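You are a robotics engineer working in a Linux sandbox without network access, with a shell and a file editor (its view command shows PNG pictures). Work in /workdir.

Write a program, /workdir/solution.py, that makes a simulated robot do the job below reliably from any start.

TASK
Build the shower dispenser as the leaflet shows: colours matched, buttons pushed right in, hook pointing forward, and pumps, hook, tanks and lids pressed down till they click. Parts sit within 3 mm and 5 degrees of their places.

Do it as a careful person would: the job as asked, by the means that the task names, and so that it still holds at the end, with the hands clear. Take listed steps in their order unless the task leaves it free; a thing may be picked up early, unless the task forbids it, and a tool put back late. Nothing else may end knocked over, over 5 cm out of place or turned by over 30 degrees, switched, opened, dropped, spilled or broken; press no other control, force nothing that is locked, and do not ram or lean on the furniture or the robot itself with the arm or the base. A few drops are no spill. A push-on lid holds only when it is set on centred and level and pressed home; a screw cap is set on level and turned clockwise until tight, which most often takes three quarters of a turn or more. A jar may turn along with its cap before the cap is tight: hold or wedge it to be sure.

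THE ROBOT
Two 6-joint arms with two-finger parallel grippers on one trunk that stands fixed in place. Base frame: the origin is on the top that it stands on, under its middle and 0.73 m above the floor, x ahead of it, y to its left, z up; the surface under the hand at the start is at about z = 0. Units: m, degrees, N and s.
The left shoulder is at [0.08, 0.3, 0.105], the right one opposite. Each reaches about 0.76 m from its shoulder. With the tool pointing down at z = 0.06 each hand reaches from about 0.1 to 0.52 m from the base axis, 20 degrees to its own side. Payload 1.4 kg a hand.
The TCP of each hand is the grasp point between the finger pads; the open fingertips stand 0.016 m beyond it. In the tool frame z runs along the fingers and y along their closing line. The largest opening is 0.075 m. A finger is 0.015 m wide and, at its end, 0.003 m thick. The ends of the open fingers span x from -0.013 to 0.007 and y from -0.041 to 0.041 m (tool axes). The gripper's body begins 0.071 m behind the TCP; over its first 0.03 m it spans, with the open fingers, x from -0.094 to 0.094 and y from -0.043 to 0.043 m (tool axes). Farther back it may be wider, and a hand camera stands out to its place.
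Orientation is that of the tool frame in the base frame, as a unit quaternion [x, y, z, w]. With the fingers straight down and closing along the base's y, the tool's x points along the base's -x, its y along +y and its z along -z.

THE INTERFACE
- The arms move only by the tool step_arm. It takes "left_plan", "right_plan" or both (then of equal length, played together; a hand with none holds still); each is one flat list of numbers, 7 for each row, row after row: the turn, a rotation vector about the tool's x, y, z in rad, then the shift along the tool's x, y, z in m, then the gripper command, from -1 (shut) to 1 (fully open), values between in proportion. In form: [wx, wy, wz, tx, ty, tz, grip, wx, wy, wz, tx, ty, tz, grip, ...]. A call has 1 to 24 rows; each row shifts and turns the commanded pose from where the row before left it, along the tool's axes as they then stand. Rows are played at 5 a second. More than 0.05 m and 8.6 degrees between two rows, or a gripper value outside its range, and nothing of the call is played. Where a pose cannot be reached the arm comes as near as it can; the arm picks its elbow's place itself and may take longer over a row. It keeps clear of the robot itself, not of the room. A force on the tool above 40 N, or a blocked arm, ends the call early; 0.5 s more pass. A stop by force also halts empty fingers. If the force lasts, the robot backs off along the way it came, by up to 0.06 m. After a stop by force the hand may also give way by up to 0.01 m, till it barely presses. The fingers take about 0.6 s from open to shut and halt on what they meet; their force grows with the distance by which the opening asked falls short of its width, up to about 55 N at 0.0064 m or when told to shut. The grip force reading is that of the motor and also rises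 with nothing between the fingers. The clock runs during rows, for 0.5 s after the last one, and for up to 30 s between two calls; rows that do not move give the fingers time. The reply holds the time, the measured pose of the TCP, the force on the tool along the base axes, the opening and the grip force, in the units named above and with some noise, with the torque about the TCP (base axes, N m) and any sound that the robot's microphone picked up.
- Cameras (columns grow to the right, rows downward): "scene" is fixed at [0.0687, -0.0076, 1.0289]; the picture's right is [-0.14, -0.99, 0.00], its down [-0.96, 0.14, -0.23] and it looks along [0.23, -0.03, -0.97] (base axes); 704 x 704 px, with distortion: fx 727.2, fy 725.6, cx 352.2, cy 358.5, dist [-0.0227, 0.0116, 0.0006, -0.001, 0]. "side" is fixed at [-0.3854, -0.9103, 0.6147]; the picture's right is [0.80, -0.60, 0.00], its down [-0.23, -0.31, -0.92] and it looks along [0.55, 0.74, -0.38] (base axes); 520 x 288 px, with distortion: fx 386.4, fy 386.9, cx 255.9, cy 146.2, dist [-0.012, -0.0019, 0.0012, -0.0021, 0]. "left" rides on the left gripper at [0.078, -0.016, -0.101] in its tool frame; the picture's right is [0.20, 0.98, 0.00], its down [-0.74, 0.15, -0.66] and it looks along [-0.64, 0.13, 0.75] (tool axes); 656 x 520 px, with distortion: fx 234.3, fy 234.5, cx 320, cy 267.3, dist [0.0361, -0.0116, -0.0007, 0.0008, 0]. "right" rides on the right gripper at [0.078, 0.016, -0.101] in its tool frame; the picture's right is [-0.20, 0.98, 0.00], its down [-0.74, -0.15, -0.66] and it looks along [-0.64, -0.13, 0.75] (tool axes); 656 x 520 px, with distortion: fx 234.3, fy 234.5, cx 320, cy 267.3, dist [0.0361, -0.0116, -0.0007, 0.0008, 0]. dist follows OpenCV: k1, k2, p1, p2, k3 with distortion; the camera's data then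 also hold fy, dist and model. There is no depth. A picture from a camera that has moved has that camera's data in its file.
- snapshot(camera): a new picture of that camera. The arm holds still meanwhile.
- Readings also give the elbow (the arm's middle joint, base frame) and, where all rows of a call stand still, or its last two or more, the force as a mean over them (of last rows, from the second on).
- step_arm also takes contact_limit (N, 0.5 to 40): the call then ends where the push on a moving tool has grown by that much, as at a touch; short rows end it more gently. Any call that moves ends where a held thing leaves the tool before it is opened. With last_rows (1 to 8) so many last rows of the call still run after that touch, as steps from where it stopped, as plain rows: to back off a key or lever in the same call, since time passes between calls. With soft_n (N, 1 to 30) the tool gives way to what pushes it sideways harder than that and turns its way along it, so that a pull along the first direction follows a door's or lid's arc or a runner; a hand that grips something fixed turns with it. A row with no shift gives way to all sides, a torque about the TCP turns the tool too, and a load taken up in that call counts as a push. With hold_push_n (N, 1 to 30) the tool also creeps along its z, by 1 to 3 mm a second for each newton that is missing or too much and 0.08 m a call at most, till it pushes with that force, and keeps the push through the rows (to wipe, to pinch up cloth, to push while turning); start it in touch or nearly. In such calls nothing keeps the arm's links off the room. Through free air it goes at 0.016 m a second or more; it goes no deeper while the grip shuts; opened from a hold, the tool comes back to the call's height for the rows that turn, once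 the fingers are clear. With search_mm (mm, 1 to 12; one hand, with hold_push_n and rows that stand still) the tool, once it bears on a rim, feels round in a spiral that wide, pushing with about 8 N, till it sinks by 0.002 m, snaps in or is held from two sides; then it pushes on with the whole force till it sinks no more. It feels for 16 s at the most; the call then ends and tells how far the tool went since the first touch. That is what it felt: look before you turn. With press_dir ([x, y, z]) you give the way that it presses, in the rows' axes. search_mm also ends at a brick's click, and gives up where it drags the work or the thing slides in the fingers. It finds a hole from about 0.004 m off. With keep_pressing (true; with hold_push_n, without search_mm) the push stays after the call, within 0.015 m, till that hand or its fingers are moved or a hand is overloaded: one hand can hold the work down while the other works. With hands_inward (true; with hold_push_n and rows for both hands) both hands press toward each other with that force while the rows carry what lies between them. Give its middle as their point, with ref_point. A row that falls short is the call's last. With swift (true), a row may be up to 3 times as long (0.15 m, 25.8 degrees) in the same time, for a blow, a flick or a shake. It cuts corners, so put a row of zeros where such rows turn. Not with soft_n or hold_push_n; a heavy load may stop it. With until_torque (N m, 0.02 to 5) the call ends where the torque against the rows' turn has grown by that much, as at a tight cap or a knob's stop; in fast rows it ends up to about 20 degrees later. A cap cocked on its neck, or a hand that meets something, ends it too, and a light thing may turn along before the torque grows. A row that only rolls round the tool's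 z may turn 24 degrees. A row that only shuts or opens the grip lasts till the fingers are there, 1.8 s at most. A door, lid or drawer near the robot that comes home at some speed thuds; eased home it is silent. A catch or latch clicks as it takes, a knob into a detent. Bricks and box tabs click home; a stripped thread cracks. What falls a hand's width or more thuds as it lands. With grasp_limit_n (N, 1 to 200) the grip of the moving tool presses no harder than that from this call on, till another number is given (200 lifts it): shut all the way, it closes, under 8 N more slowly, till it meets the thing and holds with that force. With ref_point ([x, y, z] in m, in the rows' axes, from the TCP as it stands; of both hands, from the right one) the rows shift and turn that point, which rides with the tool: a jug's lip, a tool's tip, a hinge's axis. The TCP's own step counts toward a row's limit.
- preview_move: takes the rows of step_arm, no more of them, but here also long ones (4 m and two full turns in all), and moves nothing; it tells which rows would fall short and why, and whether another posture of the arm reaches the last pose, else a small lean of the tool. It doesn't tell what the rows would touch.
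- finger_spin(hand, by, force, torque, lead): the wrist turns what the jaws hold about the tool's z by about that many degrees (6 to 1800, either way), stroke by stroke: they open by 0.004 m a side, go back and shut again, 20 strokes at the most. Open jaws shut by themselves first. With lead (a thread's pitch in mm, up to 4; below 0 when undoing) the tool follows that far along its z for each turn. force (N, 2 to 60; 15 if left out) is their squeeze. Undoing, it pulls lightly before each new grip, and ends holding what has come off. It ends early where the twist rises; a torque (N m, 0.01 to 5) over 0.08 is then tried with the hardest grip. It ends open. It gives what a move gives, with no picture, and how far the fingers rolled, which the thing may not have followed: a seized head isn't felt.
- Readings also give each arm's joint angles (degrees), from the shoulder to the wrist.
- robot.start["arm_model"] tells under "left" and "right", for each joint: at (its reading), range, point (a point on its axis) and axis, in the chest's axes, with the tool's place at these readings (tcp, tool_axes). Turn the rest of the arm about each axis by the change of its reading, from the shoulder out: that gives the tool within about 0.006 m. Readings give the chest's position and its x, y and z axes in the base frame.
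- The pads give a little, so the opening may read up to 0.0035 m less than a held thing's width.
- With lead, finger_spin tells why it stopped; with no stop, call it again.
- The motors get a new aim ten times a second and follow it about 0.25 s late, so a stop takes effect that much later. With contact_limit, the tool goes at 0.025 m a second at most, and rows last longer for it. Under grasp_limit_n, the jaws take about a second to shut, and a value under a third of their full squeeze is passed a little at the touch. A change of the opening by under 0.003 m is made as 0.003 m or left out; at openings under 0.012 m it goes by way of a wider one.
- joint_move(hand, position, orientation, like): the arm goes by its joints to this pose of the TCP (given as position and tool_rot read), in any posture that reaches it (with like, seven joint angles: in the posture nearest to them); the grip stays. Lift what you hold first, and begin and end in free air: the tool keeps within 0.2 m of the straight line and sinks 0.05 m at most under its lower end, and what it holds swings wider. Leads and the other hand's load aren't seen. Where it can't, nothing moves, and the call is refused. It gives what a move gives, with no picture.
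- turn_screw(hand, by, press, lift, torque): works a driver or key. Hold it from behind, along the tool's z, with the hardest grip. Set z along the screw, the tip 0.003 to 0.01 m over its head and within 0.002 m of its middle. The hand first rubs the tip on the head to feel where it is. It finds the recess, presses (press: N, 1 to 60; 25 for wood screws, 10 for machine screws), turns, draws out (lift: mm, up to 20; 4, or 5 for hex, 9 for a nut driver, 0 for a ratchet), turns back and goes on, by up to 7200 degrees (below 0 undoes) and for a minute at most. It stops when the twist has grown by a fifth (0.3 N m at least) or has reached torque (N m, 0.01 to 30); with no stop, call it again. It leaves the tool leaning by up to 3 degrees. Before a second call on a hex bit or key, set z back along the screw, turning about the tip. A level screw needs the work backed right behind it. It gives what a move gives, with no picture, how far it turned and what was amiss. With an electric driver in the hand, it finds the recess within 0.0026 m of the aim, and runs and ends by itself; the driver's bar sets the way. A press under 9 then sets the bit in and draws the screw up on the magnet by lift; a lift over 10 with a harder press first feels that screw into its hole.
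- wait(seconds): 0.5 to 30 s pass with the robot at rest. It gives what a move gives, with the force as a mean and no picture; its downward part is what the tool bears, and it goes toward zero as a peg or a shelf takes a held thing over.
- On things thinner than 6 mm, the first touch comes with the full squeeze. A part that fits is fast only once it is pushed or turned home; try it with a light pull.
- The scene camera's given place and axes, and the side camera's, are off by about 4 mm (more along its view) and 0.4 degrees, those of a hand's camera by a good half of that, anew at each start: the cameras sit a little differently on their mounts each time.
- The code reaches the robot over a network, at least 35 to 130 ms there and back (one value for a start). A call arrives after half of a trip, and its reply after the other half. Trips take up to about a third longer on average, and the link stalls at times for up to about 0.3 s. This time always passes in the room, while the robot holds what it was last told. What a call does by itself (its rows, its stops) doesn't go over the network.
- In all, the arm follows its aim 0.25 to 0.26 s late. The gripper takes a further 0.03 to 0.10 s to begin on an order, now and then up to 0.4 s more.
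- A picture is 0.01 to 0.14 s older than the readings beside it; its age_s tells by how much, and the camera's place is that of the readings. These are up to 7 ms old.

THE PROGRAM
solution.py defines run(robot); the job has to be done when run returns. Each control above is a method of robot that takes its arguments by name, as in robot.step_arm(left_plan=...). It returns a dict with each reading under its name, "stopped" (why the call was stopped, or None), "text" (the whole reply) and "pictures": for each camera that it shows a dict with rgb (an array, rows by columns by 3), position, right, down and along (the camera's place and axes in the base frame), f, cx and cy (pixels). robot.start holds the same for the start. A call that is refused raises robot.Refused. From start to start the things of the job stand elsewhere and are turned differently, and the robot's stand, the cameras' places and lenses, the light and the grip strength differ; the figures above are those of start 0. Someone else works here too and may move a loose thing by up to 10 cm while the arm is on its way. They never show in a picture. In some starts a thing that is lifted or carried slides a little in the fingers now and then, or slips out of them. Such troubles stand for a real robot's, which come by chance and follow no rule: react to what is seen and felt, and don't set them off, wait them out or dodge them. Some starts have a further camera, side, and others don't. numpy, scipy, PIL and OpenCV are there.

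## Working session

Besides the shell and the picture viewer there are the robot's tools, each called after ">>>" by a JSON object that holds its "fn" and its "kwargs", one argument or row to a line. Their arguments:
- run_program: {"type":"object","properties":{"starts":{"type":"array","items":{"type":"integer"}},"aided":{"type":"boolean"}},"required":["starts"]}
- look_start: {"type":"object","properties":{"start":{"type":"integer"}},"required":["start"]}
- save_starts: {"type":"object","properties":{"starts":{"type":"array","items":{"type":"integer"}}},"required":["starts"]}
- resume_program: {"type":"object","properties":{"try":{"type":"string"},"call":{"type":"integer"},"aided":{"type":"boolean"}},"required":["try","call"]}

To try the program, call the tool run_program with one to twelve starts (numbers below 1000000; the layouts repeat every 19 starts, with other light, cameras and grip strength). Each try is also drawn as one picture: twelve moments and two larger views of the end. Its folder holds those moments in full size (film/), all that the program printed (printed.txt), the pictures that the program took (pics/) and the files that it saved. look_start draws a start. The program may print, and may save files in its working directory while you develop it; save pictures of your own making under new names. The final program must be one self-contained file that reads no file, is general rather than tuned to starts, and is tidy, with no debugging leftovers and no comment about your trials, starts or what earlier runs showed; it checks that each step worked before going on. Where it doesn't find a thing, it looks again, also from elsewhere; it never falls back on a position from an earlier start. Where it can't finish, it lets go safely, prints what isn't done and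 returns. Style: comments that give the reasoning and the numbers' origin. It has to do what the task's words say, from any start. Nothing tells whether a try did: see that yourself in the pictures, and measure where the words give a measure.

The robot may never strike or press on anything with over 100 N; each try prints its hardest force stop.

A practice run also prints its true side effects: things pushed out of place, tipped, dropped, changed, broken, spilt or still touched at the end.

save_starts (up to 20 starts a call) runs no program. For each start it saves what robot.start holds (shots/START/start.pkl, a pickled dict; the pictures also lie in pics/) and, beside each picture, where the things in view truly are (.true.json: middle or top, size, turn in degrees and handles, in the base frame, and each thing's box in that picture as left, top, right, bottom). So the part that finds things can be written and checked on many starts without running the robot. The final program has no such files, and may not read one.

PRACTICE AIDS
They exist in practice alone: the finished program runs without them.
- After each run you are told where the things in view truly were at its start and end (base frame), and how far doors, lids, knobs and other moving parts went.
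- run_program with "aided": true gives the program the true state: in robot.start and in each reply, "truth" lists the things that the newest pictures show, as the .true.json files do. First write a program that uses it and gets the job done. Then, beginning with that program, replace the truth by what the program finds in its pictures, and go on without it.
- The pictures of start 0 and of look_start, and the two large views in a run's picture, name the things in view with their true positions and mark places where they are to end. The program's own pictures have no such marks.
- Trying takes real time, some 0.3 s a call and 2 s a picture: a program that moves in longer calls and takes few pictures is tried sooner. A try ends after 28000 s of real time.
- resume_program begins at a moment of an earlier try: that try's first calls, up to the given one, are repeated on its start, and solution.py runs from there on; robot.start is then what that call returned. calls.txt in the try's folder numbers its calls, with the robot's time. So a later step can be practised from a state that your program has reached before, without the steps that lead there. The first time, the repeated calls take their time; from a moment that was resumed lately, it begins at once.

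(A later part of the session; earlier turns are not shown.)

```bash
cd /workdir; cat src/i_job.py
```

```text
# --------------------------------------------------------------------------
# The job.
# --------------------------------------------------------------------------

SURE = 0.5   # the body scores 0.6 to 0.9 where it is truly found,
HELD = 0.37  # and a part in the fingers 0.4 or more
WORKSPACE = ([-140, -120, 0], [150, 130, 100])  # nothing is laid aside before or behind the body
ALOFT = [box([100, -900, 0], [900, 900, 125])]  # kept clear while tall parts may stand anywhere


class Job:
    def __init__(self, robot):
        self.robot, self.bench, self.rng = robot, Bench(), np.random.default_rng(0)
        self.arms = [Arm(robot, hand) for hand in SIDE]
        for arm, other in zip(self.arms, self.arms[::-1]):
            arm.neighbour = other.outline(other.parked)
        self.scene = given_pose(robot.start["pictures"]["scene"])
        self.searches = self.setbacks = 0

    # ----- Getting about

    def boxes(self, arm, *without):
        return self.bench.obstacles(*without) + [one for other in self.arms if other is not arm
                                                 for one in other.outline(other.q)]

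    def move(self, arm, goal, extra=()):
        boxes, load = self.boxes(arm) + list(extra), arm.load()
        for _ in range(3):
            way = route(arm.wanted, goal, lambda q: arm.gaps(q, arm.opening, boxes, load), self.rng)
            if way is not None:
                return arm.travel(way[1:])
        raise Trouble(f"the {arm.hand} arm finds no free way")

    def clear_start(self):
        """The fingers may start round the top of a standing tank: first straight up."""
        for arm in self.arms:
            lifts = arm.solve(shift(np.arange(0, 0.05, 0.005)[:, None] * Z) @ arm.tool())
            arm.follow(lifts[limit_gap(lifts) >= min(limit_gap(arm.q), DEG) - 1e-6])
            arm.travel([READY, arm.parked])

    def viewpoints(self, arm, target, count, extra=()):
        """Postures, unlike each other, that show a point to the hand's camera from 15 to 28 cm."""
        draws = self.rng.normal(size=(8000, 7))
        along = unit(draws[:, :3] * [0.6, 0.6, 0.2] + [0.4, 0, -1])
        right = unit(np.cross(along, draws[:, 3:6]))
        eye = target - along * self.rng.uniform(0.15, 0.28, (len(draws), 1))
        # The fingers fill the picture's lower half, so the point is put above the middle.
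        cameras = rigid(np.stack([right, np.cross(along, right), along], -1), eye) @ about(X, -0.3 + 0.08 * draws[:, 6])
        q = arm.solve(cameras @ inverse(arm.mount))
        in_sight = box_gaps(np.linspace(eye, target, 20, axis=1), 0, self.bench.fixtures()).min(-1) > 0
        q = q[in_sight & (limit_gap(q) > 8 * DEG)]
        q = q[arm.gaps(q, FULL_GAP, self.boxes(arm) + list(extra)).min(-1) > 0.03]
        if not len(q):
            return []
        chosen = [q[length(q - np.median(q, 0)).argmin()]]
        while len(chosen) < count:
            chosen.append(q[length((q[:, None] - chosen) * LEVER).min(1).argmax()])
        return chosen

    # ----- Looking

    def picture(self, camera):
        return self.robot.snapshot(camera=camera)["pictures"][camera]

    @staticmethod
    def hold_view(arm, view, tool):
        """Put a hand's view at a pose of its tool, with the fingers and their load in the way."""
        view.pose, view.solids = tool @ arm.mount, placed(finger_shape(arm.gap), tool)
        if arm.part is not None:
            view.solids += placed(arm.part.shape, tool @ inverse(arm.grasp), 3 * MM)

    def register(self, arm, view):
        """Correct what is known of an arm's errors by the bench in its camera's view."""
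        sigma, best = arm.uncertainty(), None
        near = np.clip(1.5 * sigma, spread(0.5, 2), spread(1.5, 6))  # how far one fit reaches
        lost = (sigma > near).any()
        for attempt in range(40 if lost else 6):
            errors = self.rng.multivariate_normal(np.zeros(15), arm.doubt) * min(attempt / 4, 1)
            tool = arm.tool() @ twist(arm.slopes() @ errors + near * self.rng.normal(size=6) * (attempt > 0))
            self.hold_view(arm, view, tool)
            found = self.bench.locate(view, near, tool)
            if found.count > (40 if lost else 12) and (best is None or found.merit > best[0].merit):
                best = found, self.bench.body @ inverse(found.pose) @ tool
            if best is not None and best[0].score > SURE + 0.15:
                break
        # Seen from low down, the body's shaded front scores 0.4. That will do where little is in doubt.
        good = best is not None and best[0].score > (SURE if lost or best[0].count < 60 else 0.37)
        if good:
            self.hold_view(arm, view, best[1])
            found = self.bench.locate(view, spread(0.5, 2), best[1])
            arm.learn(self.bench.body @ inverse(found.pose) @ best[1], found.weight)
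        self.hold_view(arm, view, arm.tool())
        return good

    def look(self, arm, doubtful=False):
        view = View(self.picture(arm.hand), arm.mount)
        self.register(arm, view)
        if arm.part is not None:
            self.find_in_hand(arm, view, doubtful)
        return view

    def find_in_hand(self, arm, view, doubtful):
        """Between flat pads a part can only slide, and turn about the closing line."""
        tool, solids, chrome = arm.tool(), self.bench.solids(), arm.part.shape.chrome
        view.solids = placed(finger_shape(arm.gap), tool)
        # Glare may wash a face's colour out, and chrome shows only faint steps in brightness.
        view.blind = np.maximum(view.blind, 0.8 if chrome else 0.6)
        guess, pads = tool @ inverse(arm.grasp), tool @ shift(PAD * Z)

        def near(pose, degrees, millimetres):
            sigma = spread([0.6, degrees, 0.6], [millimetres, 0.4, millimetres])
            return fit([view], arm.part.shape, pose, sigma, pads, solids)

        def lead(one):
            """The farther a part would have slipped, the better it must fit there."""
            far, turn = apart(inverse(guess) @ pads, inverse(one.pose) @ pads)
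            slip = far / MM + turn / DEG
            need = (0.08 if chrome else 0.04) + 0.001 * slip + 0.004 * min(slip, 30) * (not doubtful)
            return min(one.score - best.score, (one.merit - best.merit) / best.count) - need

        def slipped(degrees, spots):
            return pads @ about(Y, degrees * DEG) @ shift(-spots * [1, 0, 1]) @ inverse(pads) @ guess

        best = near(guess, 0.4 if chrome else 1.3, 1.2)  # mirror images would turn chrome by 2 degrees a look
        # It may have been taken askew, or have slipped; but the few edges of a hidden part fit anything.
        in_sight = best.count > 0.6 * len(view.edges(arm.part.shape, guess)[0])
        if in_sight:
            angles = np.arange(-45, 46, 5) if doubtful or best.score < SURE + 0.05 else np.arange(-12, 13, 3)
            starts = list(slipped(angles, self.rng.normal(size=(len(angles), 3)) * 4 * MM))
            # It may even have swung right down, with the pads on any spot of it. Chrome fits too readily for that.
            if best.score < SURE + 0.05 and not chrome:
                spots = carry(inverse(pads) @ guess, self.rng.uniform(-1, 1, (400, 3)) * arm.part.kind.half)
                starts += sweep(view, arm.part.shape, slipped(np.linspace(-120, 120, 400), spots),
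                                (15 * MM, 15 * MM), solids, pads[:3, [0, 2]].T)[:25]
            rough = sorted((near(one, 4, 5) for one in starts), key=lead)
            found = max((near(one.pose, 3, 2.5) for one in rough[-4:]), key=lead)
            if found.score > SURE and lead(found) > 0:
                best = found
        self.debug = best  #DEV
        if best.score > HELD:
            arm.grasp, arm.unseen = inverse(best.pose) @ tool, 0
        else:
            arm.unseen += in_sight
        self.hold_view(arm, view, tool)

    def calibrate(self, arm):
        """Find the camera's place by the fingers, then the arm's errors by the body."""
        # Until then the hand may be 3 cm off, so it stays above the tallest part.
        mount, fingers, good = arm.mount, [], 0
        for q in self.viewpoints(arm, self.bench.body[:3, 3] + (DECK + 1) * MM * Z, 8, ALOFT):
            self.move(arm, q, ALOFT)
            picture = self.picture(arm.hand)
            fingers.append(View(picture, mount))
            found = fit(fingers, finger_shape(arm.gap), np.eye(4), spread(0.25, [1.7, 1.7, 3]), mount)
            arm.mount = inverse(found.pose) @ mount
            good += self.register(arm, View(picture, mount))
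            if good == 4:
                return self.move(arm, arm.parked, ALOFT)
        raise Trouble(f"the {arm.hand} camera does not find the dispenser body")

    def scene_view(self):
        view = View(self.picture("scene"), self.scene)
        for arm in self.arms:
            for pose, half in arm.outline(arm.q):  # an elbow may be 2 cm from where it is read
                view.foreign |= view.outline(box_corners(pose, half + 20 * MM))
        return view

    def find_bench(self):
        view = self.scene_view()
        if not self.bench.find_body(view):
            raise Trouble("the dispenser body is not to be seen")
        # The body, standing level on the table, fixes the frame that all else is measured in.
        found = self.bench.locate(view, spread(0.5, [5, 5, 8]), view.pose)
        self.scene = view.pose = self.bench.body @ inverse(found.pose) @ view.pose
        self.bench.find_surroundings(view)

    def park(self, but=None):
        for arm in self.arms:
            if arm is not but and not arm.is_parked():
                self.move(arm, arm.parked)

    def survey(self):
        self.park()
        view = self.scene_view()
        self.bench.follow_body(view)
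        self.bench.review(view, False)
        return view

    def look_at(self, spot, number=1, extra=()):
        """The view from one of a spot's viewpoints, with the nearer hand that has any."""
        for arm in sorted(self.arms, key=lambda arm: length(arm.stand - spot)):
            self.park(but=arm)
            for q in self.viewpoints(arm, spot, number, extra)[-1:]:
                self.move(arm, q, extra)
                if arm.opening < FULL_GAP:
                    arm.set_fingers(FULL_GAP)
                yield self.look(arm)
                return

    def search(self, wanted):
        """Seek parts with the hands' cameras, each time from other sides."""
        bench, scene = self.bench, self.survey()
        self.searches += 1
        # One that has been handled may have dropped into its seat, or beside it.
        for part in (part for part in wanted if part.handled and part.pose is None):
            for seat in bench.seats(part):
                face = seat[:3, 3] - 1.1 * seat[:3, :3] @ part.kind.nose
                there = [(seat @ pose, half) for pose, half in part.kind.boxes]
                for view in self.look_at(face, self.searches, ALOFT + there):
                    found = bench.in_seat(view, part, seat)
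                    if found.score - bench.mistrust(part, seat) > 0.35 and found.count > 12:
                        part.seat, part.pose = seat, found.pose
            if part.pose is None:
                bench.on_top(scene, part)
        # The board is gone over in ten fields, first those that the scene camera sees least of.
        fields = carry(bench.board, np.mgrid[-80:66:145, -300:301:150, 25:26].reshape(3, -1).T * MM)
        around = np.mgrid[-70:71:14, -70:71:14, 0:1].reshape(3, -1).T * MM
        for field in sorted(fields, key=lambda field: scene.sees(field + around, bench.solids()).mean()):
            if any(part.pose is None for part in wanted):
                for view in self.look_at(field, self.searches, ALOFT):
                    bench.review(view, True)

    def lose(self, part, why):
        if part.pose is not None:
            self.bench.ghosts.append((part.kind.name, part.pose[:3, 3]))
        part.pose = part.seat = None
        raise Trouble(f"the {part.name} {why}")

    # ----- Taking and putting

    def hover(self, arm, station, tool, load=NO_LOAD):
        """A pose over another in which the arm has room to come and go."""
        poses = shift((station.clear(tool) + np.arange(0, 0.1, 0.01)[:, None]) * station.out) @ tool
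        q = arm.solve(poses)
        within = np.minimum.accumulate(limit_gap(q)) > 2 * DEG
        within[0] = True
        room = arm.gaps(q[within], arm.opening, station.boxes, load).min(-1)
        return poses[np.minimum(room, 20 * MM).argmax()]

    @staticmethod
    @contextlib.contextmanager
    def way_out(arm, *poses):
        """At close quarters, trouble first takes the hand back by these poses."""
        try:
            yield
        except Trouble:
            with contextlib.suppress(Trouble):
                arm.ease()
                if arm.part is None and arm.opening == 0 and arm.gap > 3 * MM:
                    arm.set_fingers(arm.gap + OPENING)
            for pose in poses:
                with contextlib.suppress(Trouble):
                    arm.glide(pose, 5 * MM)
            raise

    def fetch(self, plan):
        """Bring a hand over the part, look again, and plan again until the hand is in place."""
        part, arm = plan.part, None
        for _ in range(5):
            cost, chosen, tool, number, here = plan.pick(near=arm)
            if not np.isfinite(cost):
                raise Trouble(f"there is no way to take the {part.name}")
            width, off = part.kind.widths[number], inverse(chosen.tool()) @ tool
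            if chosen is arm and across(off[:3, 3], arm.tool()[2, :3]) < 15 * MM \
                    and length(untwist(off)[:3]) < 15 * DEG:
                break
            arm = chosen
            self.park(but=arm)
            arm.opening = here.opening(arm, tool, width)
            self.move(arm, arm.solve(self.hover(arm, here, tool)))
            if part in self.bench.review(self.look(arm), True):
                self.lose(part, "is not where it was")
        else:
            raise Trouble(f"the {part.name} looks different each time")

        arm.opening = here.opening(arm, tool, width)
        with self.way_out(arm, shift(here.clear(tool) * Z) @ tool):
            arm.settle(shift((here.clear(tool) - 15 * MM) * Z) @ tool, 15 * MM * Z, Z, PAD * Z, 1.3 * MM)
            arm.glide(tool, 6 * MM)
            miss = untwist(inverse(tool) @ arm.tool())
            arm.set_fingers(0)
            if not -5 * MM < arm.gap - width < 3 * MM:
                raise Trouble(f"the fingers did not close on the {part.name}")
            if part.kind is BUTTON and width > 30 * MM:  # the pads give by 0.7 mm
                felt = (36 if arm.gap < 36.3 * MM else 38) * MM
                part.pose = part.pose @ turns(4)[int(abs(felt - width) > MM)]
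                part.bias, width = 1, felt
            # The pads centre and square the part, so only the rest of the miss stays.
            arm.grasp = inverse(part.pose) @ tool @ twist(miss * [0, 1, 0, 1, 0, 1])
< truncated lines 292-338 >
...self.way_out(arm, shift(station.clear(tool) * Z) @ tool):
            lower(shift(8 * MM * Z) @ tool, 8 * MM)
            lower(shift(-2 * MM * Z) @ tool, 3 * MM)
            self.let_go(arm, station)
        part.pose = station.pose

    def insert(self, arm, station):
        """Peck at the seat until the part sinks in: line it up, go in lightly, else lift it off."""
        part, kind, out, pose = arm.part, arm.part.kind, station.out, station.pose
        clearance = station.depth + 3 * MM
        back = station.lead[0] - out * clearance
        back *= min(1, 14 * MM / length(back))
        side = np.cross(out, station.seat[:3, 1])
        clicks, grasp = arm.clicks, arm.grasp
        with self.way_out(arm, *(shift(np.vstack([out * clearance, station.lead])) @ pose @ grasp)):
            for lead in station.lead[-2::-1]:
                arm.glide(shift(lead) @ pose @ grasp)
            for peck in range(9):
                # Should the camera mislead, later pecks go round its aim, 137 degrees apart.
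                nudge = spin(out * peck * 137 * DEG)[:3, :3] @ side * 0.4 * kind.slack * max(peck - 1, 0) ** 0.5
                goal = shift(nudge) @ pose
                for _ in range(3):
                    gate = shift(out * clearance) @ goal @ arm.grasp
                    nose = carry(inverse(arm.grasp), kind.nose[None])[0]
                    arm.settle(gate, back, out, nose, 0.4 * kind.slack)
                    self.check_hold(arm, grasp)
                    aside = arm.aside(shift(out * clearance) @ goal @ arm.grasp, out, nose)
                    if aside < 0.6 * kind.slack:
                        break
                if aside > 2 * kind.slack:
                    raise Trouble(f"the {part.name} cannot be lined up")
                if self.sink(arm, station, goal @ arm.grasp, nose):
                    part.seat, part.presses, part.felt = station.seat, 0, 0
                    self.let_go(arm, station)
                    if arm.clicks > clicks and kind is not BUTTON:
                        part.arrive()
                    return
                arm.glide(shift(out * clearance) @ goal @ arm.grasp, 4 * MM)
            raise Trouble(f"the {part.name} does not go into its seat")

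    def sink(self, arm, station, goal, nose):
        """Go in with a few newtons. Tells whether the part is deep enough to stay."""
        def short():
            end = carry(arm.tool() @ inverse(arm.grasp), kind.nose[None]) - carry(station.pose, kind.nose[None])
            return end[0] @ station.out

        kind = arm.part.kind
        arm.nose_in(goal, 2.5 * MM)
        for force in (4, 7, 10) if kind is LID else (4, 7):  # a lid is a tight fit from the start
            # A button that has caught at the mouth would wedge there and lift the light body.
            if short() > 2 * MM and (kind is not BUTTON or short() < station.depth - 6 * MM):
                arm.bear(goal, -station.out, nose, force * slanted(-station.out))
        arm.ease()
        self.check_hold(arm, arm.grasp)
        beside = arm.aside(station.pose @ arm.grasp, station.out, carry(inverse(arm.grasp), kind.nose[None])[0])
        return station.depth - short() > kind.stays and beside < kind.slack + 2.5 * MM

    def check_hold(self, arm, grasp):
        """Look. The room at a seat was reckoned for a grasp, and does not allow for another."""
        self.look(arm)
        far, turn = apart(grasp, arm.grasp)
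        if far > 6 * MM or turn > 9 * DEG or arm.unseen > 1:
            raise Trouble(f"the {arm.part.name} has shifted in the fingers")

    # ----- Pressing home

    def measure(self, part, view):
        """By how much a part stands proud of its seat."""
        found = self.bench.in_seat(view, part, part.seat)
        self.debug = found  #DEV
        if found.score > 0.3:
            part.pose = found.pose
        elif found.count > 12 and part.kind is not HOOK:  # that one is too faint to be sure of
            self.lose(part, "is not in its seat")
        return (part.seat[:3, 3] - part.pose[:3, 3]) @ part.seat[:3, :3] @ part.kind.way

    def best_push(self, part):
        """An arm that is out already is worth something."""
        return min((Push(arm, part.kind, part.seat, self.bench.obstacles(part)) for arm in self.arms),
                   key=lambda push: push.cost + 0.5 * push.arm.is_parked())

    def press(self, part):
        """Look how a part sits, and push it in harder step by step until it clicks."""
        push = self.best_push(part)
        if not np.isfinite(push.cost):
            raise Trouble(f"there is no room to press the {part.name}")
        arm, slides = push.arm, part.kind is BUTTON
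        self.park(but=arm)
        arm.opening = push.gap + 5 * MM * (push.gap > 0)
        self.move(arm, arm.solve(push.before(push.rise)))
        proud = max(self.measure(part, self.look(arm)), 0)
        # A button has no catch: it is home if it is seen there after a push. The camera
        # errs by about 1 mm, so the more pushes there were, the more is put down to that.
        if slides and part.presses and proud < min(1 + part.presses / 2, 2.8) * MM:
            return part.arrive()
        if not slides and part.presses > 2 and max(proud, part.felt) < 2.8 * MM:
            print(f"The {part.name} is down, but no click was heard.")
            return part.arrive()
        # The task allows 5 degrees, and the push may turn a tank by 2 more.
        caught = part.kind in (TANK, LID) and part.presses > 1 and part.felt > 3.5 * MM
        if caught or abs(part.askew()) > 3.2 * DEG and not part.presses and part.attempts < 8:
            part.seat = None
            return self.convey(Plan(self.bench, self.arms, part, keep_free=[]))
        part.presses += 1
        # The robot stops at a reading of 40 N, to which some 46 N are commanded.
        forces = LIGHT * np.linspace(0.6, min(part.presses, 3), 2) if slides else (10, 18, 25, 31, 37, 43, 49)
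        clicks = arm.clicks
        try:
            with self.way_out(arm, push.before(push.rise)):
                arm.settle(push.before(push.rise - 18 * MM if push.width else proud + 5 * MM),
                           -15 * MM * push.way, push.way, push.point, 1.2 * MM)
                if push.width:
                    arm.glide(push.before(proud), 5 * MM)
                    arm.set_fingers(0)
                    if arm.gap < push.width - 6 * MM:
                        self.lose(part, "is not felt in its seat")
                arm.nose_in(push.tool, 3 * MM)
                for force in forces:
                    if arm.clicks == clicks or part.jolted:  # then the click may be of the part beneath
                        beyond = arm.bear(push.tool, push.way, push.point, force * slanted(push.way))
                        part.felt = -beyond if force == forces[0] else part.felt
                        if beyond > (6 + force / 4) * MM:  # the arm flexes by 0.12 mm for each newton
                            self.lose(part, "is not felt in its seat")
                arm.ease()
                if push.width:
                    arm.set_fingers(push.gap)
                arm.glide(push.before(push.rise), 6 * MM)
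            if part.kind is TANK:
                self.measure(part, self.look(arm))
        finally:
            if arm.clicks > clicks and part.seat is not None and not slides:
                part.arrive()

    def inspect(self):
        """The later work may have jolted a button, as nothing holds them in."""
        for view in self.look_at(carry(self.bench.body, np.array([[-60, BAY["pink"], 50]]) * MM)[0]):
            for part in self.bench.of(BUTTON):
                part.home, part.presses = False, 0
                if self.measure(part, view) < 1.8 * MM:
                    part.arrive()

    # ----- The order of work

    def pursue(self, plan, cost):
        """Follow a plan; or first lay a neighbour aside or shove the part clear, if that comes cheaper."""
        part, choices = plan.part, [(min(cost, 99) + plan.part.attempts, self.convey, plan)]
        if choices[0][0] < 4 * REGRASP + 1:
            return self.convey(plan)
        places = np.array([part.pose] + self.bench.seats(part))[:, :3, 3] * [1, 1, 0]
        keep_free = [box([-100, -100, 0], [100, 100, 100], shift(place)) for place in places]
        keep_free.append(box(*WORKSPACE, self.bench.board))
        barred = slice(1) if np.isfinite(plan.held).any() else slice(1, None)  # its own place, or its seats
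        for other in self.bench.others(part):
            distances = length(places - other.pose[:3, 3] * [1, 1, 0])
            if other.seat is None and distances.min() < 0.22:
                eased = Plan(self.bench, self.arms, part, plan.keep_free, other).pick()[0]
                if (distances[barred] < 0.12).any():  # it may be one of two that are in the way
                    eased = min(eased, 50 + 100 * distances[barred].min())
                if eased + REGRASP < cost:
                    aside = Plan(self.bench, self.arms, other, keep_free)
                    choices.append((eased + REGRASP + aside.pick()[0], self.convey, aside))
        if min(choice[0] for choice in choices) > SHOVE + REGRASP:
            cost, *stroke = plan.shove()
            choices.append((cost + SHOVE, self.shove, part, *stroke))
        _, action, *arguments = min(choices, key=lambda choice: choice[0])
        action(*arguments)

    def advance(self, waiting):
        """Bring one of the parts of the present step nearer to being home."""
        for part in waiting:
            if part.seat is not None:
                part.attempts += 1
                return self.press(part)
        self.survey()
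        if any(part.pose is None for part in waiting):
            self.search(waiting)
            if any(part.seat is not None for part in waiting):
                return
        plans = [Plan(self.bench, self.arms, part) for part in waiting if part.pose is not None]
        if not plans:
            raise Trouble(f"the {waiting[0].name} is not to be found")
        # Between two others, the middle tank would have little room and be hard to see: it goes first.
        cost, plan = min(((plan.pick()[0], plan) for plan in plans),
                         key=lambda one: one[0] + one[1].part.attempts - 4 * (one[1].part.name == "pink tank"))
        plan.part.attempts += 1
        if not np.isfinite(cost) and plan.part.attempts % 2:  # it may lie otherwise than it seems from afar
            for view in self.look_at(plan.part.pose[:3, 3], plan.part.attempts // 2 + 1, ALOFT):
                if plan.part in self.bench.review(view, True):
                    self.lose(plan.part, "is not where it seemed to be")
            return
        self.pursue(plan, cost)

    def convey(self, plan):
        for _ in range(4):
            if self.deliver(plan, self.fetch(plan)) in plan.goals:
                break
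            plan = Plan(self.bench, self.arms, plan.part, plan.keep_free)

    def make_way(self, part):
        """Lay a part aside if the tanks, once they stand, would bar the hands from it."""
        if part.pose is not None and part.seat is None:
            tanks = box([-20, -78, DECK], [35, 104, 170], self.bench.body)
            fixed = self.bench.obstacles(*(other for other in self.bench.parts if other.seat is None))
            now, later = (Station(part.kind, part.pose, fixed + more).costs(self.arms).min() for more in ([], [tanks]))
            if later > min(now, SHOVE) + 2 * REGRASP:
                plan = Plan(self.bench, self.arms, part, [box(*WORKSPACE, self.bench.board)])
                self.pursue(plan, plan.pick()[0])

    def recover(self):
        """Empty the hands: what has slipped out is looked for anew, what is held is laid down."""
        for arm in self.arms:
            part = arm.part
            if part is not None and arm.gap < arm.width - 6 * MM:
                arm.part, part.held = None, False
            elif part is not None:
                self.bench.review(self.look(arm), True)
                self.deliver(Plan(self.bench, self.arms, part, keep_free=[]), arm)

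    def heed_pops(self):
        """A pop does not tell which catch has let go, so all that can be got at are pressed again."""
        for arm in self.arms:
            for part in self.bench.uppermost() if arm.pops else ():
                part.home, part.jolted, part.presses = False, True, 0 if part.kind is BUTTON else 2
            arm.pops = 0

    def attempt(self, step, *arguments):
        """Tells whether a step went well. After many setbacks the job is given up."""
        try:
            self.recover()
            step(*arguments)
            return True
        except Exception as trouble:  # also a refused call, or sums that fail on an odd picture
            self.report(trouble)
            self.setbacks += 1
            if self.setbacks > 30:
                raise Trouble("there were too many setbacks") from trouble
            return False

    def persist(self, step, *arguments):
        while not self.attempt(step, *arguments):
            pass

    def undone(self, steps=STEPS):
        self.heed_pops()
        return [part for kind in steps for part in self.bench.of(kind) if not part.home]

    def build(self, steps):
        """Work on the earliest of these steps that is not done."""
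        while undone := self.undone(steps):
            waiting = [part for part in undone if part.kind is undone[0].kind]
            if min(part.attempts for part in waiting) > 15:
                raise Trouble(f"the {waiting[0].name} does not go home")
            self.attempt(self.advance, waiting)

    def begin(self):
        self.clear_start()
        self.persist(self.find_bench)
        for arm in self.arms:
            self.persist(self.calibrate, arm)
        self.attempt(self.search, self.bench.parts)  # what is not known cannot be steered clear of

    def work(self):
        self.begin()
        self.build(STEPS[:STEPS.index(TANK)])
        for part in 3 * self.bench.parts:  # again, in case of a setback or a neighbour in the way
            self.attempt(self.make_way, part)
        self.build(STEPS)
        self.attempt(self.inspect)
        self.build(STEPS)

    def finish(self):
        """Lay down what is still held, take the hands clear, and tell how the work stands."""
        for step in (self.recover, self.recover, self.park, self.park) if self.bench.body is not None else ():
            with contextlib.suppress(Trouble, self.robot.Refused):
                step()
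        undone = ", ".join(part.name for part in self.undone())
        print(f"Not done: {undone}." if undone else "All parts are in their places.")

    def report(self, trouble):
        print(f"Setback: {trouble}.")


def run(robot):
    job = Job(robot)
    try:
        job.work()
    except Trouble as trouble:
        print(f"Stopped, as {trouble}.")
    finally:
        job.finish()
```

```bash
cd /workdir; sed -n 288,342p src/i_job.py; cat dev/tr.sh; ls runs | tail -30
```

```text
                part.pose = part.pose @ turns(4)[int(abs(felt - width) > MM)]
                part.bias, width = 1, felt
            # The pads centre and square the part, so only the rest of the miss stays.
            arm.grasp = inverse(part.pose) @ tool @ twist(miss * [0, 1, 0, 1, 0, 1])
            arm.part, arm.width, arm.taken_at, arm.unseen, arm.landings = part, width, tool, 0, 0
            part.pose, part.held, part.handled = None, True, True
            arm.glide(self.hover(arm, here, tool, arm.load()))
        self.look(arm, doubtful=self.bench.may_lean(part, here.pose))
        return arm

    def shove(self, part, arm, poses, by):
        self.park(but=arm)
        arm.opening, pose = 0, part.pose
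        self.move(arm, arm.solve(poses[0]))
        if part in self.bench.review(self.look(arm), True):
            self.lose(part, "is not where it was")
        if apart(pose, part.pose)[0] < 6 * MM:  # else the stroke must be planned anew
            with self.way_out(arm, poses[0]):
                for tool in poses:
                    arm.glide(tool, 4 * MM)
            part.pose = shift(by) @ pose

    def deliver(self, plan, arm):
        """Take the held part to its next station, planned anew if it has shifted on the way."""
        for _ in range(3):
            station = plan.place(arm)
            pose, grasp = station.pose, arm.grasp
            if station.seat is None:
                self.move(arm, arm.solve(self.hover(arm, station, pose @ grasp, arm.load())))
            else:
                self.move(arm, arm.solve(shift(station.lead[-1]) @ pose @ grasp))
            self.look(arm)
            far, turn = apart(grasp, arm.grasp)
            if far < 3 * MM and turn < 5 * DEG:
                break
        (self.set_down if station.seat is None else self.insert)(arm, station)
        return station

    def let_go(self, arm, station):
        part, tool = arm.part, arm.tool()
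        part.pose, part.held, arm.part = tool @ inverse(arm.grasp), False, None
        arm.set_fingers(arm.width + OPENING)
        arm.opening = station.opening(arm, tool, arm.width)
        arm.glide(self.hover(arm, station, tool), 6 * MM)

    def set_down(self, arm, station):
        part, tool = arm.part, station.pose @ arm.grasp
        # If it lands too soon in two places, it lies otherwise in the fingers than it seems.
        arm.landings += 1
        lower = arm.glide if arm.landings < 3 else arm.nose_in
        with self.way_out(arm, shift(station.clear(tool) * Z) @ tool):
            lower(shift(8 * MM * Z) @ tool, 8 * MM)
            lower(shift(-2 * MM * Z) @ tool, 3 * MM)
            self.let_go(arm, station)
        part.pose = station.pose
#!/bin/bash
# tr.sh RUN [from] [to] : compact trace
awk -v a=${2:-0} -v b=${3:-99999} '{if ($1 ~ /^[0-9]+$/) n=$1} n+0>=a && n+0<=b' /workdir/runs/$1/trace.txt | grep -v "TEXT head pan" | grep -v "reg .* True" | grep -v "review .* lost \[\] missing \[\]" | sed -E 's/^ *([0-9]+) +[0-9.]+ /\1 /; s/ +/ /g; s/\[ /[/g; s/ \]/]/g; s/\. / /g; s/\.\]/]/g; s/ [0-9.]+s / /; s/ [0-9.]+s$//' | cut -c1-220
026_start1006
026_start1007
026_start1008
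026_start1009
026_start1010
026_start1011
027_start1004
027_start1009
027_start1012
027_start1013
027_start1014
027_start1015
027_start1016
027_start1017
027_start1018
027_start1023
027_start1028
027_start1047
028_start1100
028_start1101
028_start1102
028_start1103
028_start1104
028_start1105
028_start1106
028_start1107
028_start1108
028_start1109
028_start1110
028_start1111
```

```bash
cd /workdir; cat src/f_bench.py
```

```text
# --------------------------------------------------------------------------
# The bench: where everything is, as far as the pictures have shown it.
# --------------------------------------------------------------------------

BODY, BOARD_EDGE, LEAFLET = body_shape(), board_shape(), leaflet_shape()
LEAFLET_LEAN = about(Y, 30 * DEG)
BOARD = ([-136, -347, 0], [144, 373, BOARD_TOP])
# The scene camera's pole, which leans back from its foot, and the arms' feet and columns.
POLE = [box([-50, -50, 0], [50, 50, 45]), box([-40, -40, 0], [40, 40, 110]),
        box([-30, -30, 0], [30, 30, 700], shift(0.08 * Z) @ about(Y, -25 * DEG))]
STANDS = [box([x0, 300 * side - wide, 0], [x1, 300 * side + wide, z]) for side in (1, -1)
          for x0, x1, wide, z in ((18, 102, 112, 52), (22, 98, 38, 100))]
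LEVEL = spread([0.3, 0.3, 4], [3, 3, 0.3])  # how unsure a part is that lies flat,
TIPPED = spread([7, 7, 4], [3, 3, 4])       # and one that may lean on something
FOUND = 0.42                                # true fits score 0.5 to 0.9, false ones under 0.35
FAINT = 0.28                                # enough, in glare or blur, where a part is expected


def box_corners(pose, half):
    return carry(pose, block(-half, half))


class Bench:
    def __init__(self):
        self.board = self.body = None  # the same frame, as long as the body stands level in its jig
        self.leaflet, self.clutter = None, []
        self.ghosts = []  # kinds and places that a close look has shown to be empty
        self.parts = [Part(PUMP) for _ in COLOURS] + [Part(HOOK)] + [
            Part(kind, colour) for kind in (BUTTON, TANK, LID) for colour in COLOURS]

    # ----- What is where

    def of(self, kind):
        return [part for part in self.parts if part.kind is kind]

    def others(self, *without):
        return [part for part in self.parts if part.pose is not None and part not in without]

    def ground(self):
        return [box([-500, -900, -50], [900, 900, 0]), box(*BOARD, self.board)]

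    def fixtures(self):
        body = [box([FRONT, -111, 0], [40.5, 111, DECK], self.body),
                box([36.5, -85, 0], [40.5, 107, PLATE_TOP], self.body)]
        jig = [box([-52, y, 0], [53, y + 34, JIG_TOP], self.board) for y in (88, -122)]
        if self.leaflet is None:  # then all that is behind the board is kept clear
            leaflet = box([0, -400, 0], [150, 400, 304], self.board @ shift(0.16 * X) @ LEAFLET_LEAN)
        else:
            leaflet = box([-5, -210, 0], [150, 210, 304], self.leaflet)
        return body + jig + [leaflet] + POLE + STANDS + self.clutter

    def obstacles(self, *without):
        """Every box, the table and the board first."""
        return self.ground() + self.fixtures() + [one for part in self.others(*without)
                                                  for one in part.boxes()]

    def solids(self, *without):
        """What may hide a part."""
        return placed(BODY, self.body) + [one for part in self.others(*without)
                                          for one in placed(part.shape, part.pose)]

    def height(self, points):
        """Of the ground under these points."""
        local = carry(inverse(self.board), np.atleast_2d(points))[:, :2] / MM
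        return ((local > BOARD[0][:2]) & (local < BOARD[1][:2])).all(1) * BOARD_TOP * MM

    def seats(self, part):
        """The free places where this part belongs."""
        for tank in self.of(TANK):  # a lid misses its tank if their headings differ by 3 degrees
            if part.kind is LID and tank.colour == part.colour and tank.home:
                return [tank.pose @ shift(LID.seat - TANK.seat)]
        columns = [BAY[part.colour]] if part.colour else BAY.values() if part.kind is PUMP else [0]
        seats = [self.body @ shift(part.kind.seat + y * MM * Y) for y in columns]
        taken = [other.seat for other in self.parts if other.seat is not None and other is not part]
        return [seat for seat in seats if not any(np.allclose(seat, one) for one in taken)]

    def uppermost(self):
        """The parts in seats that no other one sits on."""
        seated = [part for part in self.parts if part.seat is not None]
        steps = [[(inverse(part.seat) @ other.seat)[:3, 3] for other in seated] for part in seated]
        return [part for part, row in zip(seated, steps) if not any(z > MM > np.hypot(x, y) for x, y, z in row)]

    # ----- Finding things

    def find_body(self, view):
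        """Its pink stripe is tried on every pink patch of about that size."""
        stripe, fits = np.array([-29.5, BAY["pink"], DECK]) * MM, []
        shape = BODY.joined([(BOARD_EDGE, np.eye(4))])
        for points, area in view.blobs("pink", stripe[2], np.ones(view.size[::-1], np.uint8)):
            if 200 < area / MM ** 2 < 1200:
                poses = shift(points.mean(0)) @ turns(120) @ shift(-stripe)
                fits += [fit([view], shape, pose, spread([0.1, 0.1, 2], [4, 4, 3]))
                         for pose in sweep(view, shape, poses, (6 * MM, 6 * MM))[:1]]
        best = max(fits, key=lambda one: one.score, default=None)
        if best is not None and best.score > FOUND:
            heading = np.arctan2(best.pose[1, 0], best.pose[0, 0])
            self.board = self.body = shift(best.pose[:3, 3] * [1, 1, 0]) @ about(Z, heading)
        return self.body is not None

    def built(self, *more):
        """The body as one shape with the parts that are home in it, and the solids of the others."""
        home = [part for part in self.parts if part.home]
        members = [(part.shape, part.pose) for part in home] + list(more)
        return (BODY.joined((shape, inverse(self.body) @ pose) for shape, pose in members),
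                [one for part in self.others(*home) for one in placed(part.shape, part.pose)])

    def locate(self, view, sigma, frame):
        """Correct a view's pose by what is built and by the board."""
        shape, rest = self.built((BOARD_EDGE, self.board))
        return fit([view], shape, self.body, sigma, frame, rest)

    def follow_body(self, view):
        """A knock may leave the light body up on its jig's lip, with one side or all, till it drops back."""
        shape, rest = self.built()
        best = level = fit([view], shape, self.board, spread(0.3, 1), solids=rest)
        deck, foot, lip = shift(DECK * MM * Z), shift(BOARD_TOP * MM * Z), JIG_TOP - BOARD_TOP
        # Within the jig, its play and the camera's errors make 1.6 mm at most.
        if apart(level.pose @ deck, self.board @ deck)[0] > 2.5 * MM or level.score < FOUND:
            perches = [shift(lip * MM * Z)] + [shift(lip * MM / 2 * Z) @ about(axis, way * lip / span)
                                               for axis, span in ((Y, 81), (X, 222)) for way in (1, -1)]
            best = max((fit([view], shape, start, spread([0.5, 1, 1.5], [4, 4, 0.5]), start @ foot, rest)
                        for start in [self.body, *self.board @ foot @ perches @ inverse(foot)]),
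                       key=lambda one: one.merit)
        self.debug = level, best  #DEV
        pose = best.pose if best.score > FOUND and best.merit > 1.15 * level.merit else self.board
        for part in self.parts:
            if part.seat is not None:
                part.seat, part.pose = pose @ inverse(self.body) @ [part.seat, part.pose]
        self.body = pose

    def find_surroundings(self, view):
        """The leaflet, somewhere behind the board, and the cloth beside it."""
        poses = self.board @ shift(0.18 * X) @ about(Z, np.arange(-24, 25, 2) * DEG) @ LEAFLET_LEAN
        fits = [fit([view], LEAFLET, pose, spread([0.1, 0.5, 1.5], [5, 5, 0.3]), solids=self.solids())
                for pose in sweep(view, LEAFLET, poses, (0.06, 0.18), self.solids())[:2]]
        best = max(fits, key=lambda one: one.score, default=None)
        if best is not None and best.score > 0.3:
            self.leaflet = best.pose
        for points, area in view.blobs("yellow", 0.025, self.work_area(view)):
            if area > 0.06 ** 2:
                middle, size, angle = cv2.minAreaRect(points[:, :2].astype(np.float32))
                # Its ragged, soft fringe may be brushed; the heap is up to 7 cm high.
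                self.clutter.append((shift([*middle, 0.03]) @ about(Z, angle * DEG),
                                     np.r_[np.multiply(size, 0.4), 0.03]))

    def work_area(self, view):
        middle = self.board[1, 3]
        return view.outline(block([0.03, middle - 0.62, 0], [0.68, middle + 0.62, 0.001]))

    def unexplained(self, view):
        """The pixels of the work area that no known thing covers."""
        known = [box_corners(*one) for one in self.fixtures()[:2] + STANDS]
        known += [part.corners() for part in self.others()]
        if self.leaflet is not None:
            known.append(carry(self.leaflet, LEAFLET.corners))
        covered = np.max([view.outline(corners) for corners in known], 0)
        return self.work_area(view) & (1 - cv2.dilate(covered, np.ones((3, 3), np.uint8)))

    def lay(self, view, part, pose):
        """Move a pose along the line of sight until the part just touches the ground."""
        ray = pose[:3, 3] - view.pose[:3, 3]
        points = carry(pose, np.vstack([part.shape.points, part.shape.corners]))
        return shift(ray * (self.height(points) - points[:, 2]).max() / min(ray[2], -0.03)) @ pose

    def level(self, view, part, guess):
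        """The pose nearest to a guess in which a part lies flat, along the line of sight."""
        up = guess[:3, :3] @ part.kind.nearest_rest(guess)[0]
        righting = spin(unit(np.cross(up, Z)) * np.arccos(min(up[2], 1)))
        flat = shift(guess[:3, 3]) @ righting @ rigid(guess[:3, :3])
        ray, lowest = flat[:3, 3] - view.pose[:3, 3], carry(flat, part.shape.corners)[:, 2].min()
        # It lies on the ground under its middle, unless it would then reach well into the board.
        for ground in (self.height(flat[:3, 3])[0], BOARD_TOP * MM):
            pose = shift(ray * (ground - lowest) / min(ray[2], -0.03)) @ flat
            if self.height(carry(pose, 0.75 * part.shape.corners)).max() <= ground:
                break
        return pose

    def over_edge(self, part, pose):
        """The way off the board, if a part lies across its edge or within 6 mm outside it."""
        beyond = (carry(inverse(self.board) @ pose, part.shape.corners)[:, None, :2] / MM
                  - np.array(BOARD)[:, :2]) * [[-1], [1]]
        if beyond.max() > 0 and beyond.max((1, 2)).min() < 6:
            return self.board[:3, :3] @ [-X, -Y, X, Y][beyond.max(0).argmax()]

    def may_lean(self, part, pose):
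        balls = part.kind.balls
        touching = box_gaps(carry(pose, balls[:, :3]), balls[:, 3], self.obstacles(part)[2:]).min() < 0
        return touching or self.over_edge(part, pose) is not None

    def refit(self, view, part, guess):
        """Fit a loose part near a guess: lying flat, unless leaning explains it better."""
        solids, level = self.solids(part), self.level(view, part, guess)
        if carry(guess, part.shape.corners)[:, 2].min() > (DECK - 20) * MM:  # it is up on the body
            return fit([view], part.shape, guess, spread(3, 2), solids=solids)
        flat = fit([view], part.shape, level, LEVEL, solids=solids)
        if part.kind in (PUMP, HOOK, TANK):  # most of their edges fit just as well the wrong way round
            support = [view.support(part.shape, flat.pose @ flip, solids) for flip in FLIPS]
            if max(support) > support[0] + 4:
                flip = FLIPS[np.argmax(support)]
                guess, level = guess @ flip, flat.pose @ flip
                flat = fit([view], part.shape, level, LEVEL, solids=solids)
        if not self.may_lean(part, flat.pose):
            return flat
        starts, outward = [guess], self.over_edge(part, flat.pose)
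        if outward is not None:
            tilts = about(np.cross(Z, outward), np.array([10, 20, 30]) * DEG)
            starts += [self.lay(view, part, shift(flat.pose[:3, 3]) @ tilt @ rigid(flat.pose[:3, :3]))
                       for tilt in tilts]
        rough = (fit([view], part.shape, start, TIPPED, solids=solids) for start in starts)
        tipped = max((fit([view], part.shape, self.lay(view, part, one.pose), spread(2, [1.5, 1.5, 0.7]), solids=solids)
                      for one in rough), key=lambda one: one.merit)
        # A part across the board's edge is as likely to lean as not, and one that leant will still do so.
        lead = -0.03 if apart(level, guess)[1] > 6 * DEG else 0.12 if outward is None else 0.03
        return tipped if tipped.score > flat.score + lead else flat

    def mistrust(self, part, pose):
        """What is taken off a fit's score for an odd rest, and where such a part was sought in vain."""
        ghosts = sum(name == part.kind.name and length(place - pose[:3, 3]) < 0.02 for name, place in self.ghosts)
        return 0.15 * ghosts + np.interp(part.kind.nearest_rest(pose)[1], (0, 0.1, 6), (0, 0.05, 0.1))

    def in_seat(self, view, part, seat):
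        """The best fit of a part anywhere along its way into a seat."""
        kind, out = part.kind, -seat[:3, :3] @ part.kind.way
        if kind is HOOK:  # chrome on the white deck has no look of its own
            view.blind = np.ones_like(view.blind)
        sigma, solids = spread(1.5, 0.6 + 3 * abs(kind.way)), self.solids(part)
        return max((fit([view], part.shape, shift(out * proud) @ seat, sigma, solids=solids)
                    for proud in np.arange(0, kind.travel, 5 * MM)), key=lambda one: one.merit)

    def on_top(self, view, part):
        """Look for a part that may have fallen onto the deck or onto the tanks."""
        kind, solids, fits = part.kind, self.solids(part), []
        tanks = [tank.corners()[:, 2].max() for tank in self.of(TANK) if tank.seat is not None]
        known = [(BODY, self.body)] + [(other.shape, other.pose) for other in self.others(part)]
        for level in [DECK * MM] + tanks[:1]:
            for rest, period, _ in kind.rests:
                poses = self.body @ shift(level * Z) @ kind.lying(rest, period, 10)
                for pose in sweep(view, part.shape, poses, (0.04, 0.11))[:2]:
                    found = fit([view], part.shape, pose, spread([5, 5, 4], [3, 3, 2]), solids=solids)
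                    # Edges that it would hide, and that are seen all the same, speak against it.
                    hidden = sum(view.support(*one, []) - view.support(*one, placed(part.shape, found.pose))
                                 for one in known)
                    found.score -= self.mistrust(part, found.pose) + max(hidden, 0) / max(found.count, 1)
                    fits.append(found)
        best = max(fits, key=lambda one: one.merit, default=None)
        self.debug = best  #DEV
        if best is not None and best.score > FOUND + 0.05 and best.merit > 8:
            part.pose = best.pose

    def candidates(self, view, part, allowed):
        """Fits of a part to the unexplained patches of its colour, likeliest first."""
        kind, solids, fits = part.kind, self.solids(part), []
        face = np.prod(np.sort(2 * kind.half)[1:])
        if not part.colour:  # the arms have black and grey pieces too
            allowed = allowed & (1 - view.foreign)
        # Pale wood is nearly grey, so grey must be beyond doubt. A standing pump shows little black.
        looks = [(part.colour, 0.5)] if part.colour else [("grey", 0.75)] + [("black", 0.5)] * (kind is PUMP)
        for points, area in (blob for look, least in looks
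                             for blob in view.blobs(look, BOARD_TOP * MM + kind.half.min(), allowed, least)):
            if not 0.08 < area / face < 6:
                continue
            span = np.minimum(np.ptp(points[:, :2], axis=0) / 3 + kind.half.max() / 2, 0.055)
            under = self.height(points.mean(0))[0]
            for rest, period, _ in (one for one in kind.rests if one[2] < 1 or part.handled):
                poses = kind.lying(rest, period, 10)
                spot = view.at_height(view.project(points.mean(0)), under + poses[0, 2, 3])[0]
                for pose in sweep(view, part.shape, shift([*spot[:2], under]) @ poses, span, solids)[:2]:
                    found = fit([view], part.shape, pose, LEVEL, solids=solids)
                    found.score -= self.mistrust(part, found.pose)
                    fits.append(found)
        return sorted(fits, key=lambda one: -one.merit)

    def find_parts(self, view):
        """Look for the parts that have no place. Large ones go first and hide their pixels."""
        tried = {}
        for part in sorted(self.parts, key=lambda part: -np.ptp(part.kind.corners, axis=0).prod()):
            if part.pose is not None or part.held:
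                continue
            allowed = self.unexplained(view)
            if part.name not in tried:
                tried[part.name] = self.candidates(view, part, allowed)
            fits = [one for one in tried[part.name] if one.count > 12
                    and sample(allowed, view.project(one.pose[None, None, :3, 3])).all()]
            fits = [self.refit(view, part, one.pose) for one in fits[:3] if one.merit >= 0.7 * fits[0].merit]
            for one in fits:
                one.score -= self.mistrust(part, one.pose)
            best = max(fits, key=lambda one: one.merit, default=None)
            if best is not None and best.score > FOUND and best.merit > 8:
                part.pose = best.pose
            part.debug = [round(one.score, 2) for one in fits]  #DEV

    def review(self, view, close):
        """Check the loose parts in plain sight. Returns those that are nowhere in this view."""
        doubtful = []
        for part in [part for part in self.others() if part.seat is None]:
            sight = view.sees(carry(part.pose, part.shape.points), self.solids(part)).mean()
            if sight < 0.6 or close and length(part.pose[:3, 3] - view.pose[:3, 3]) > 0.28:
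                continue
            found = self.refit(view, part, part.pose)
            if close and part.kind is BUTTON:  # only from close by can its 38 mm be told from its 36 mm
                turned = self.refit(view, part, part.pose @ turns(4)[1])
                if turned.score > found.score + part.bias:
                    found = turned
                part.bias = max(part.bias, 0.08)
            if close and part.kind is LID and abs(found.pose[2, 2]) > 0.8:  # or which way up a lid is
                turned = self.refit(view, part, found.pose @ FLIPS[1])
                if turned.score > found.score + (-0.1 if found.pose[2, 2] < 0 else 0.13 if part.handled else 1):
                    found = turned
            part.debug = found.score  #DEV
            if found.score > FAINT and (close or apart(found.pose, part.pose)[0] > 5 * MM):
                part.pose = found.pose
            # While a tank is missing, what passes for its button may be its label.
            suspect = part.kind is BUTTON and any(tank.colour == part.colour and tank.pose is None
                                                  and not tank.held for tank in self.of(TANK))
            if found.score < FOUND or suspect:
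                doubtful.append((part, part.pose, found.score))
                part.pose = None
        self.find_parts(view)
        doubtful = [(part, pose, score) for part, pose, score in doubtful if part.pose is None]
        for part, pose, _ in doubtful:
            if box_gaps(pose[None, :3, 3], 0, self.obstacles()[2:]).min() > 0:  # not inside something else
                part.pose = pose
        return [part for part, _, score in doubtful if score <= FAINT or part.pose is None]
```

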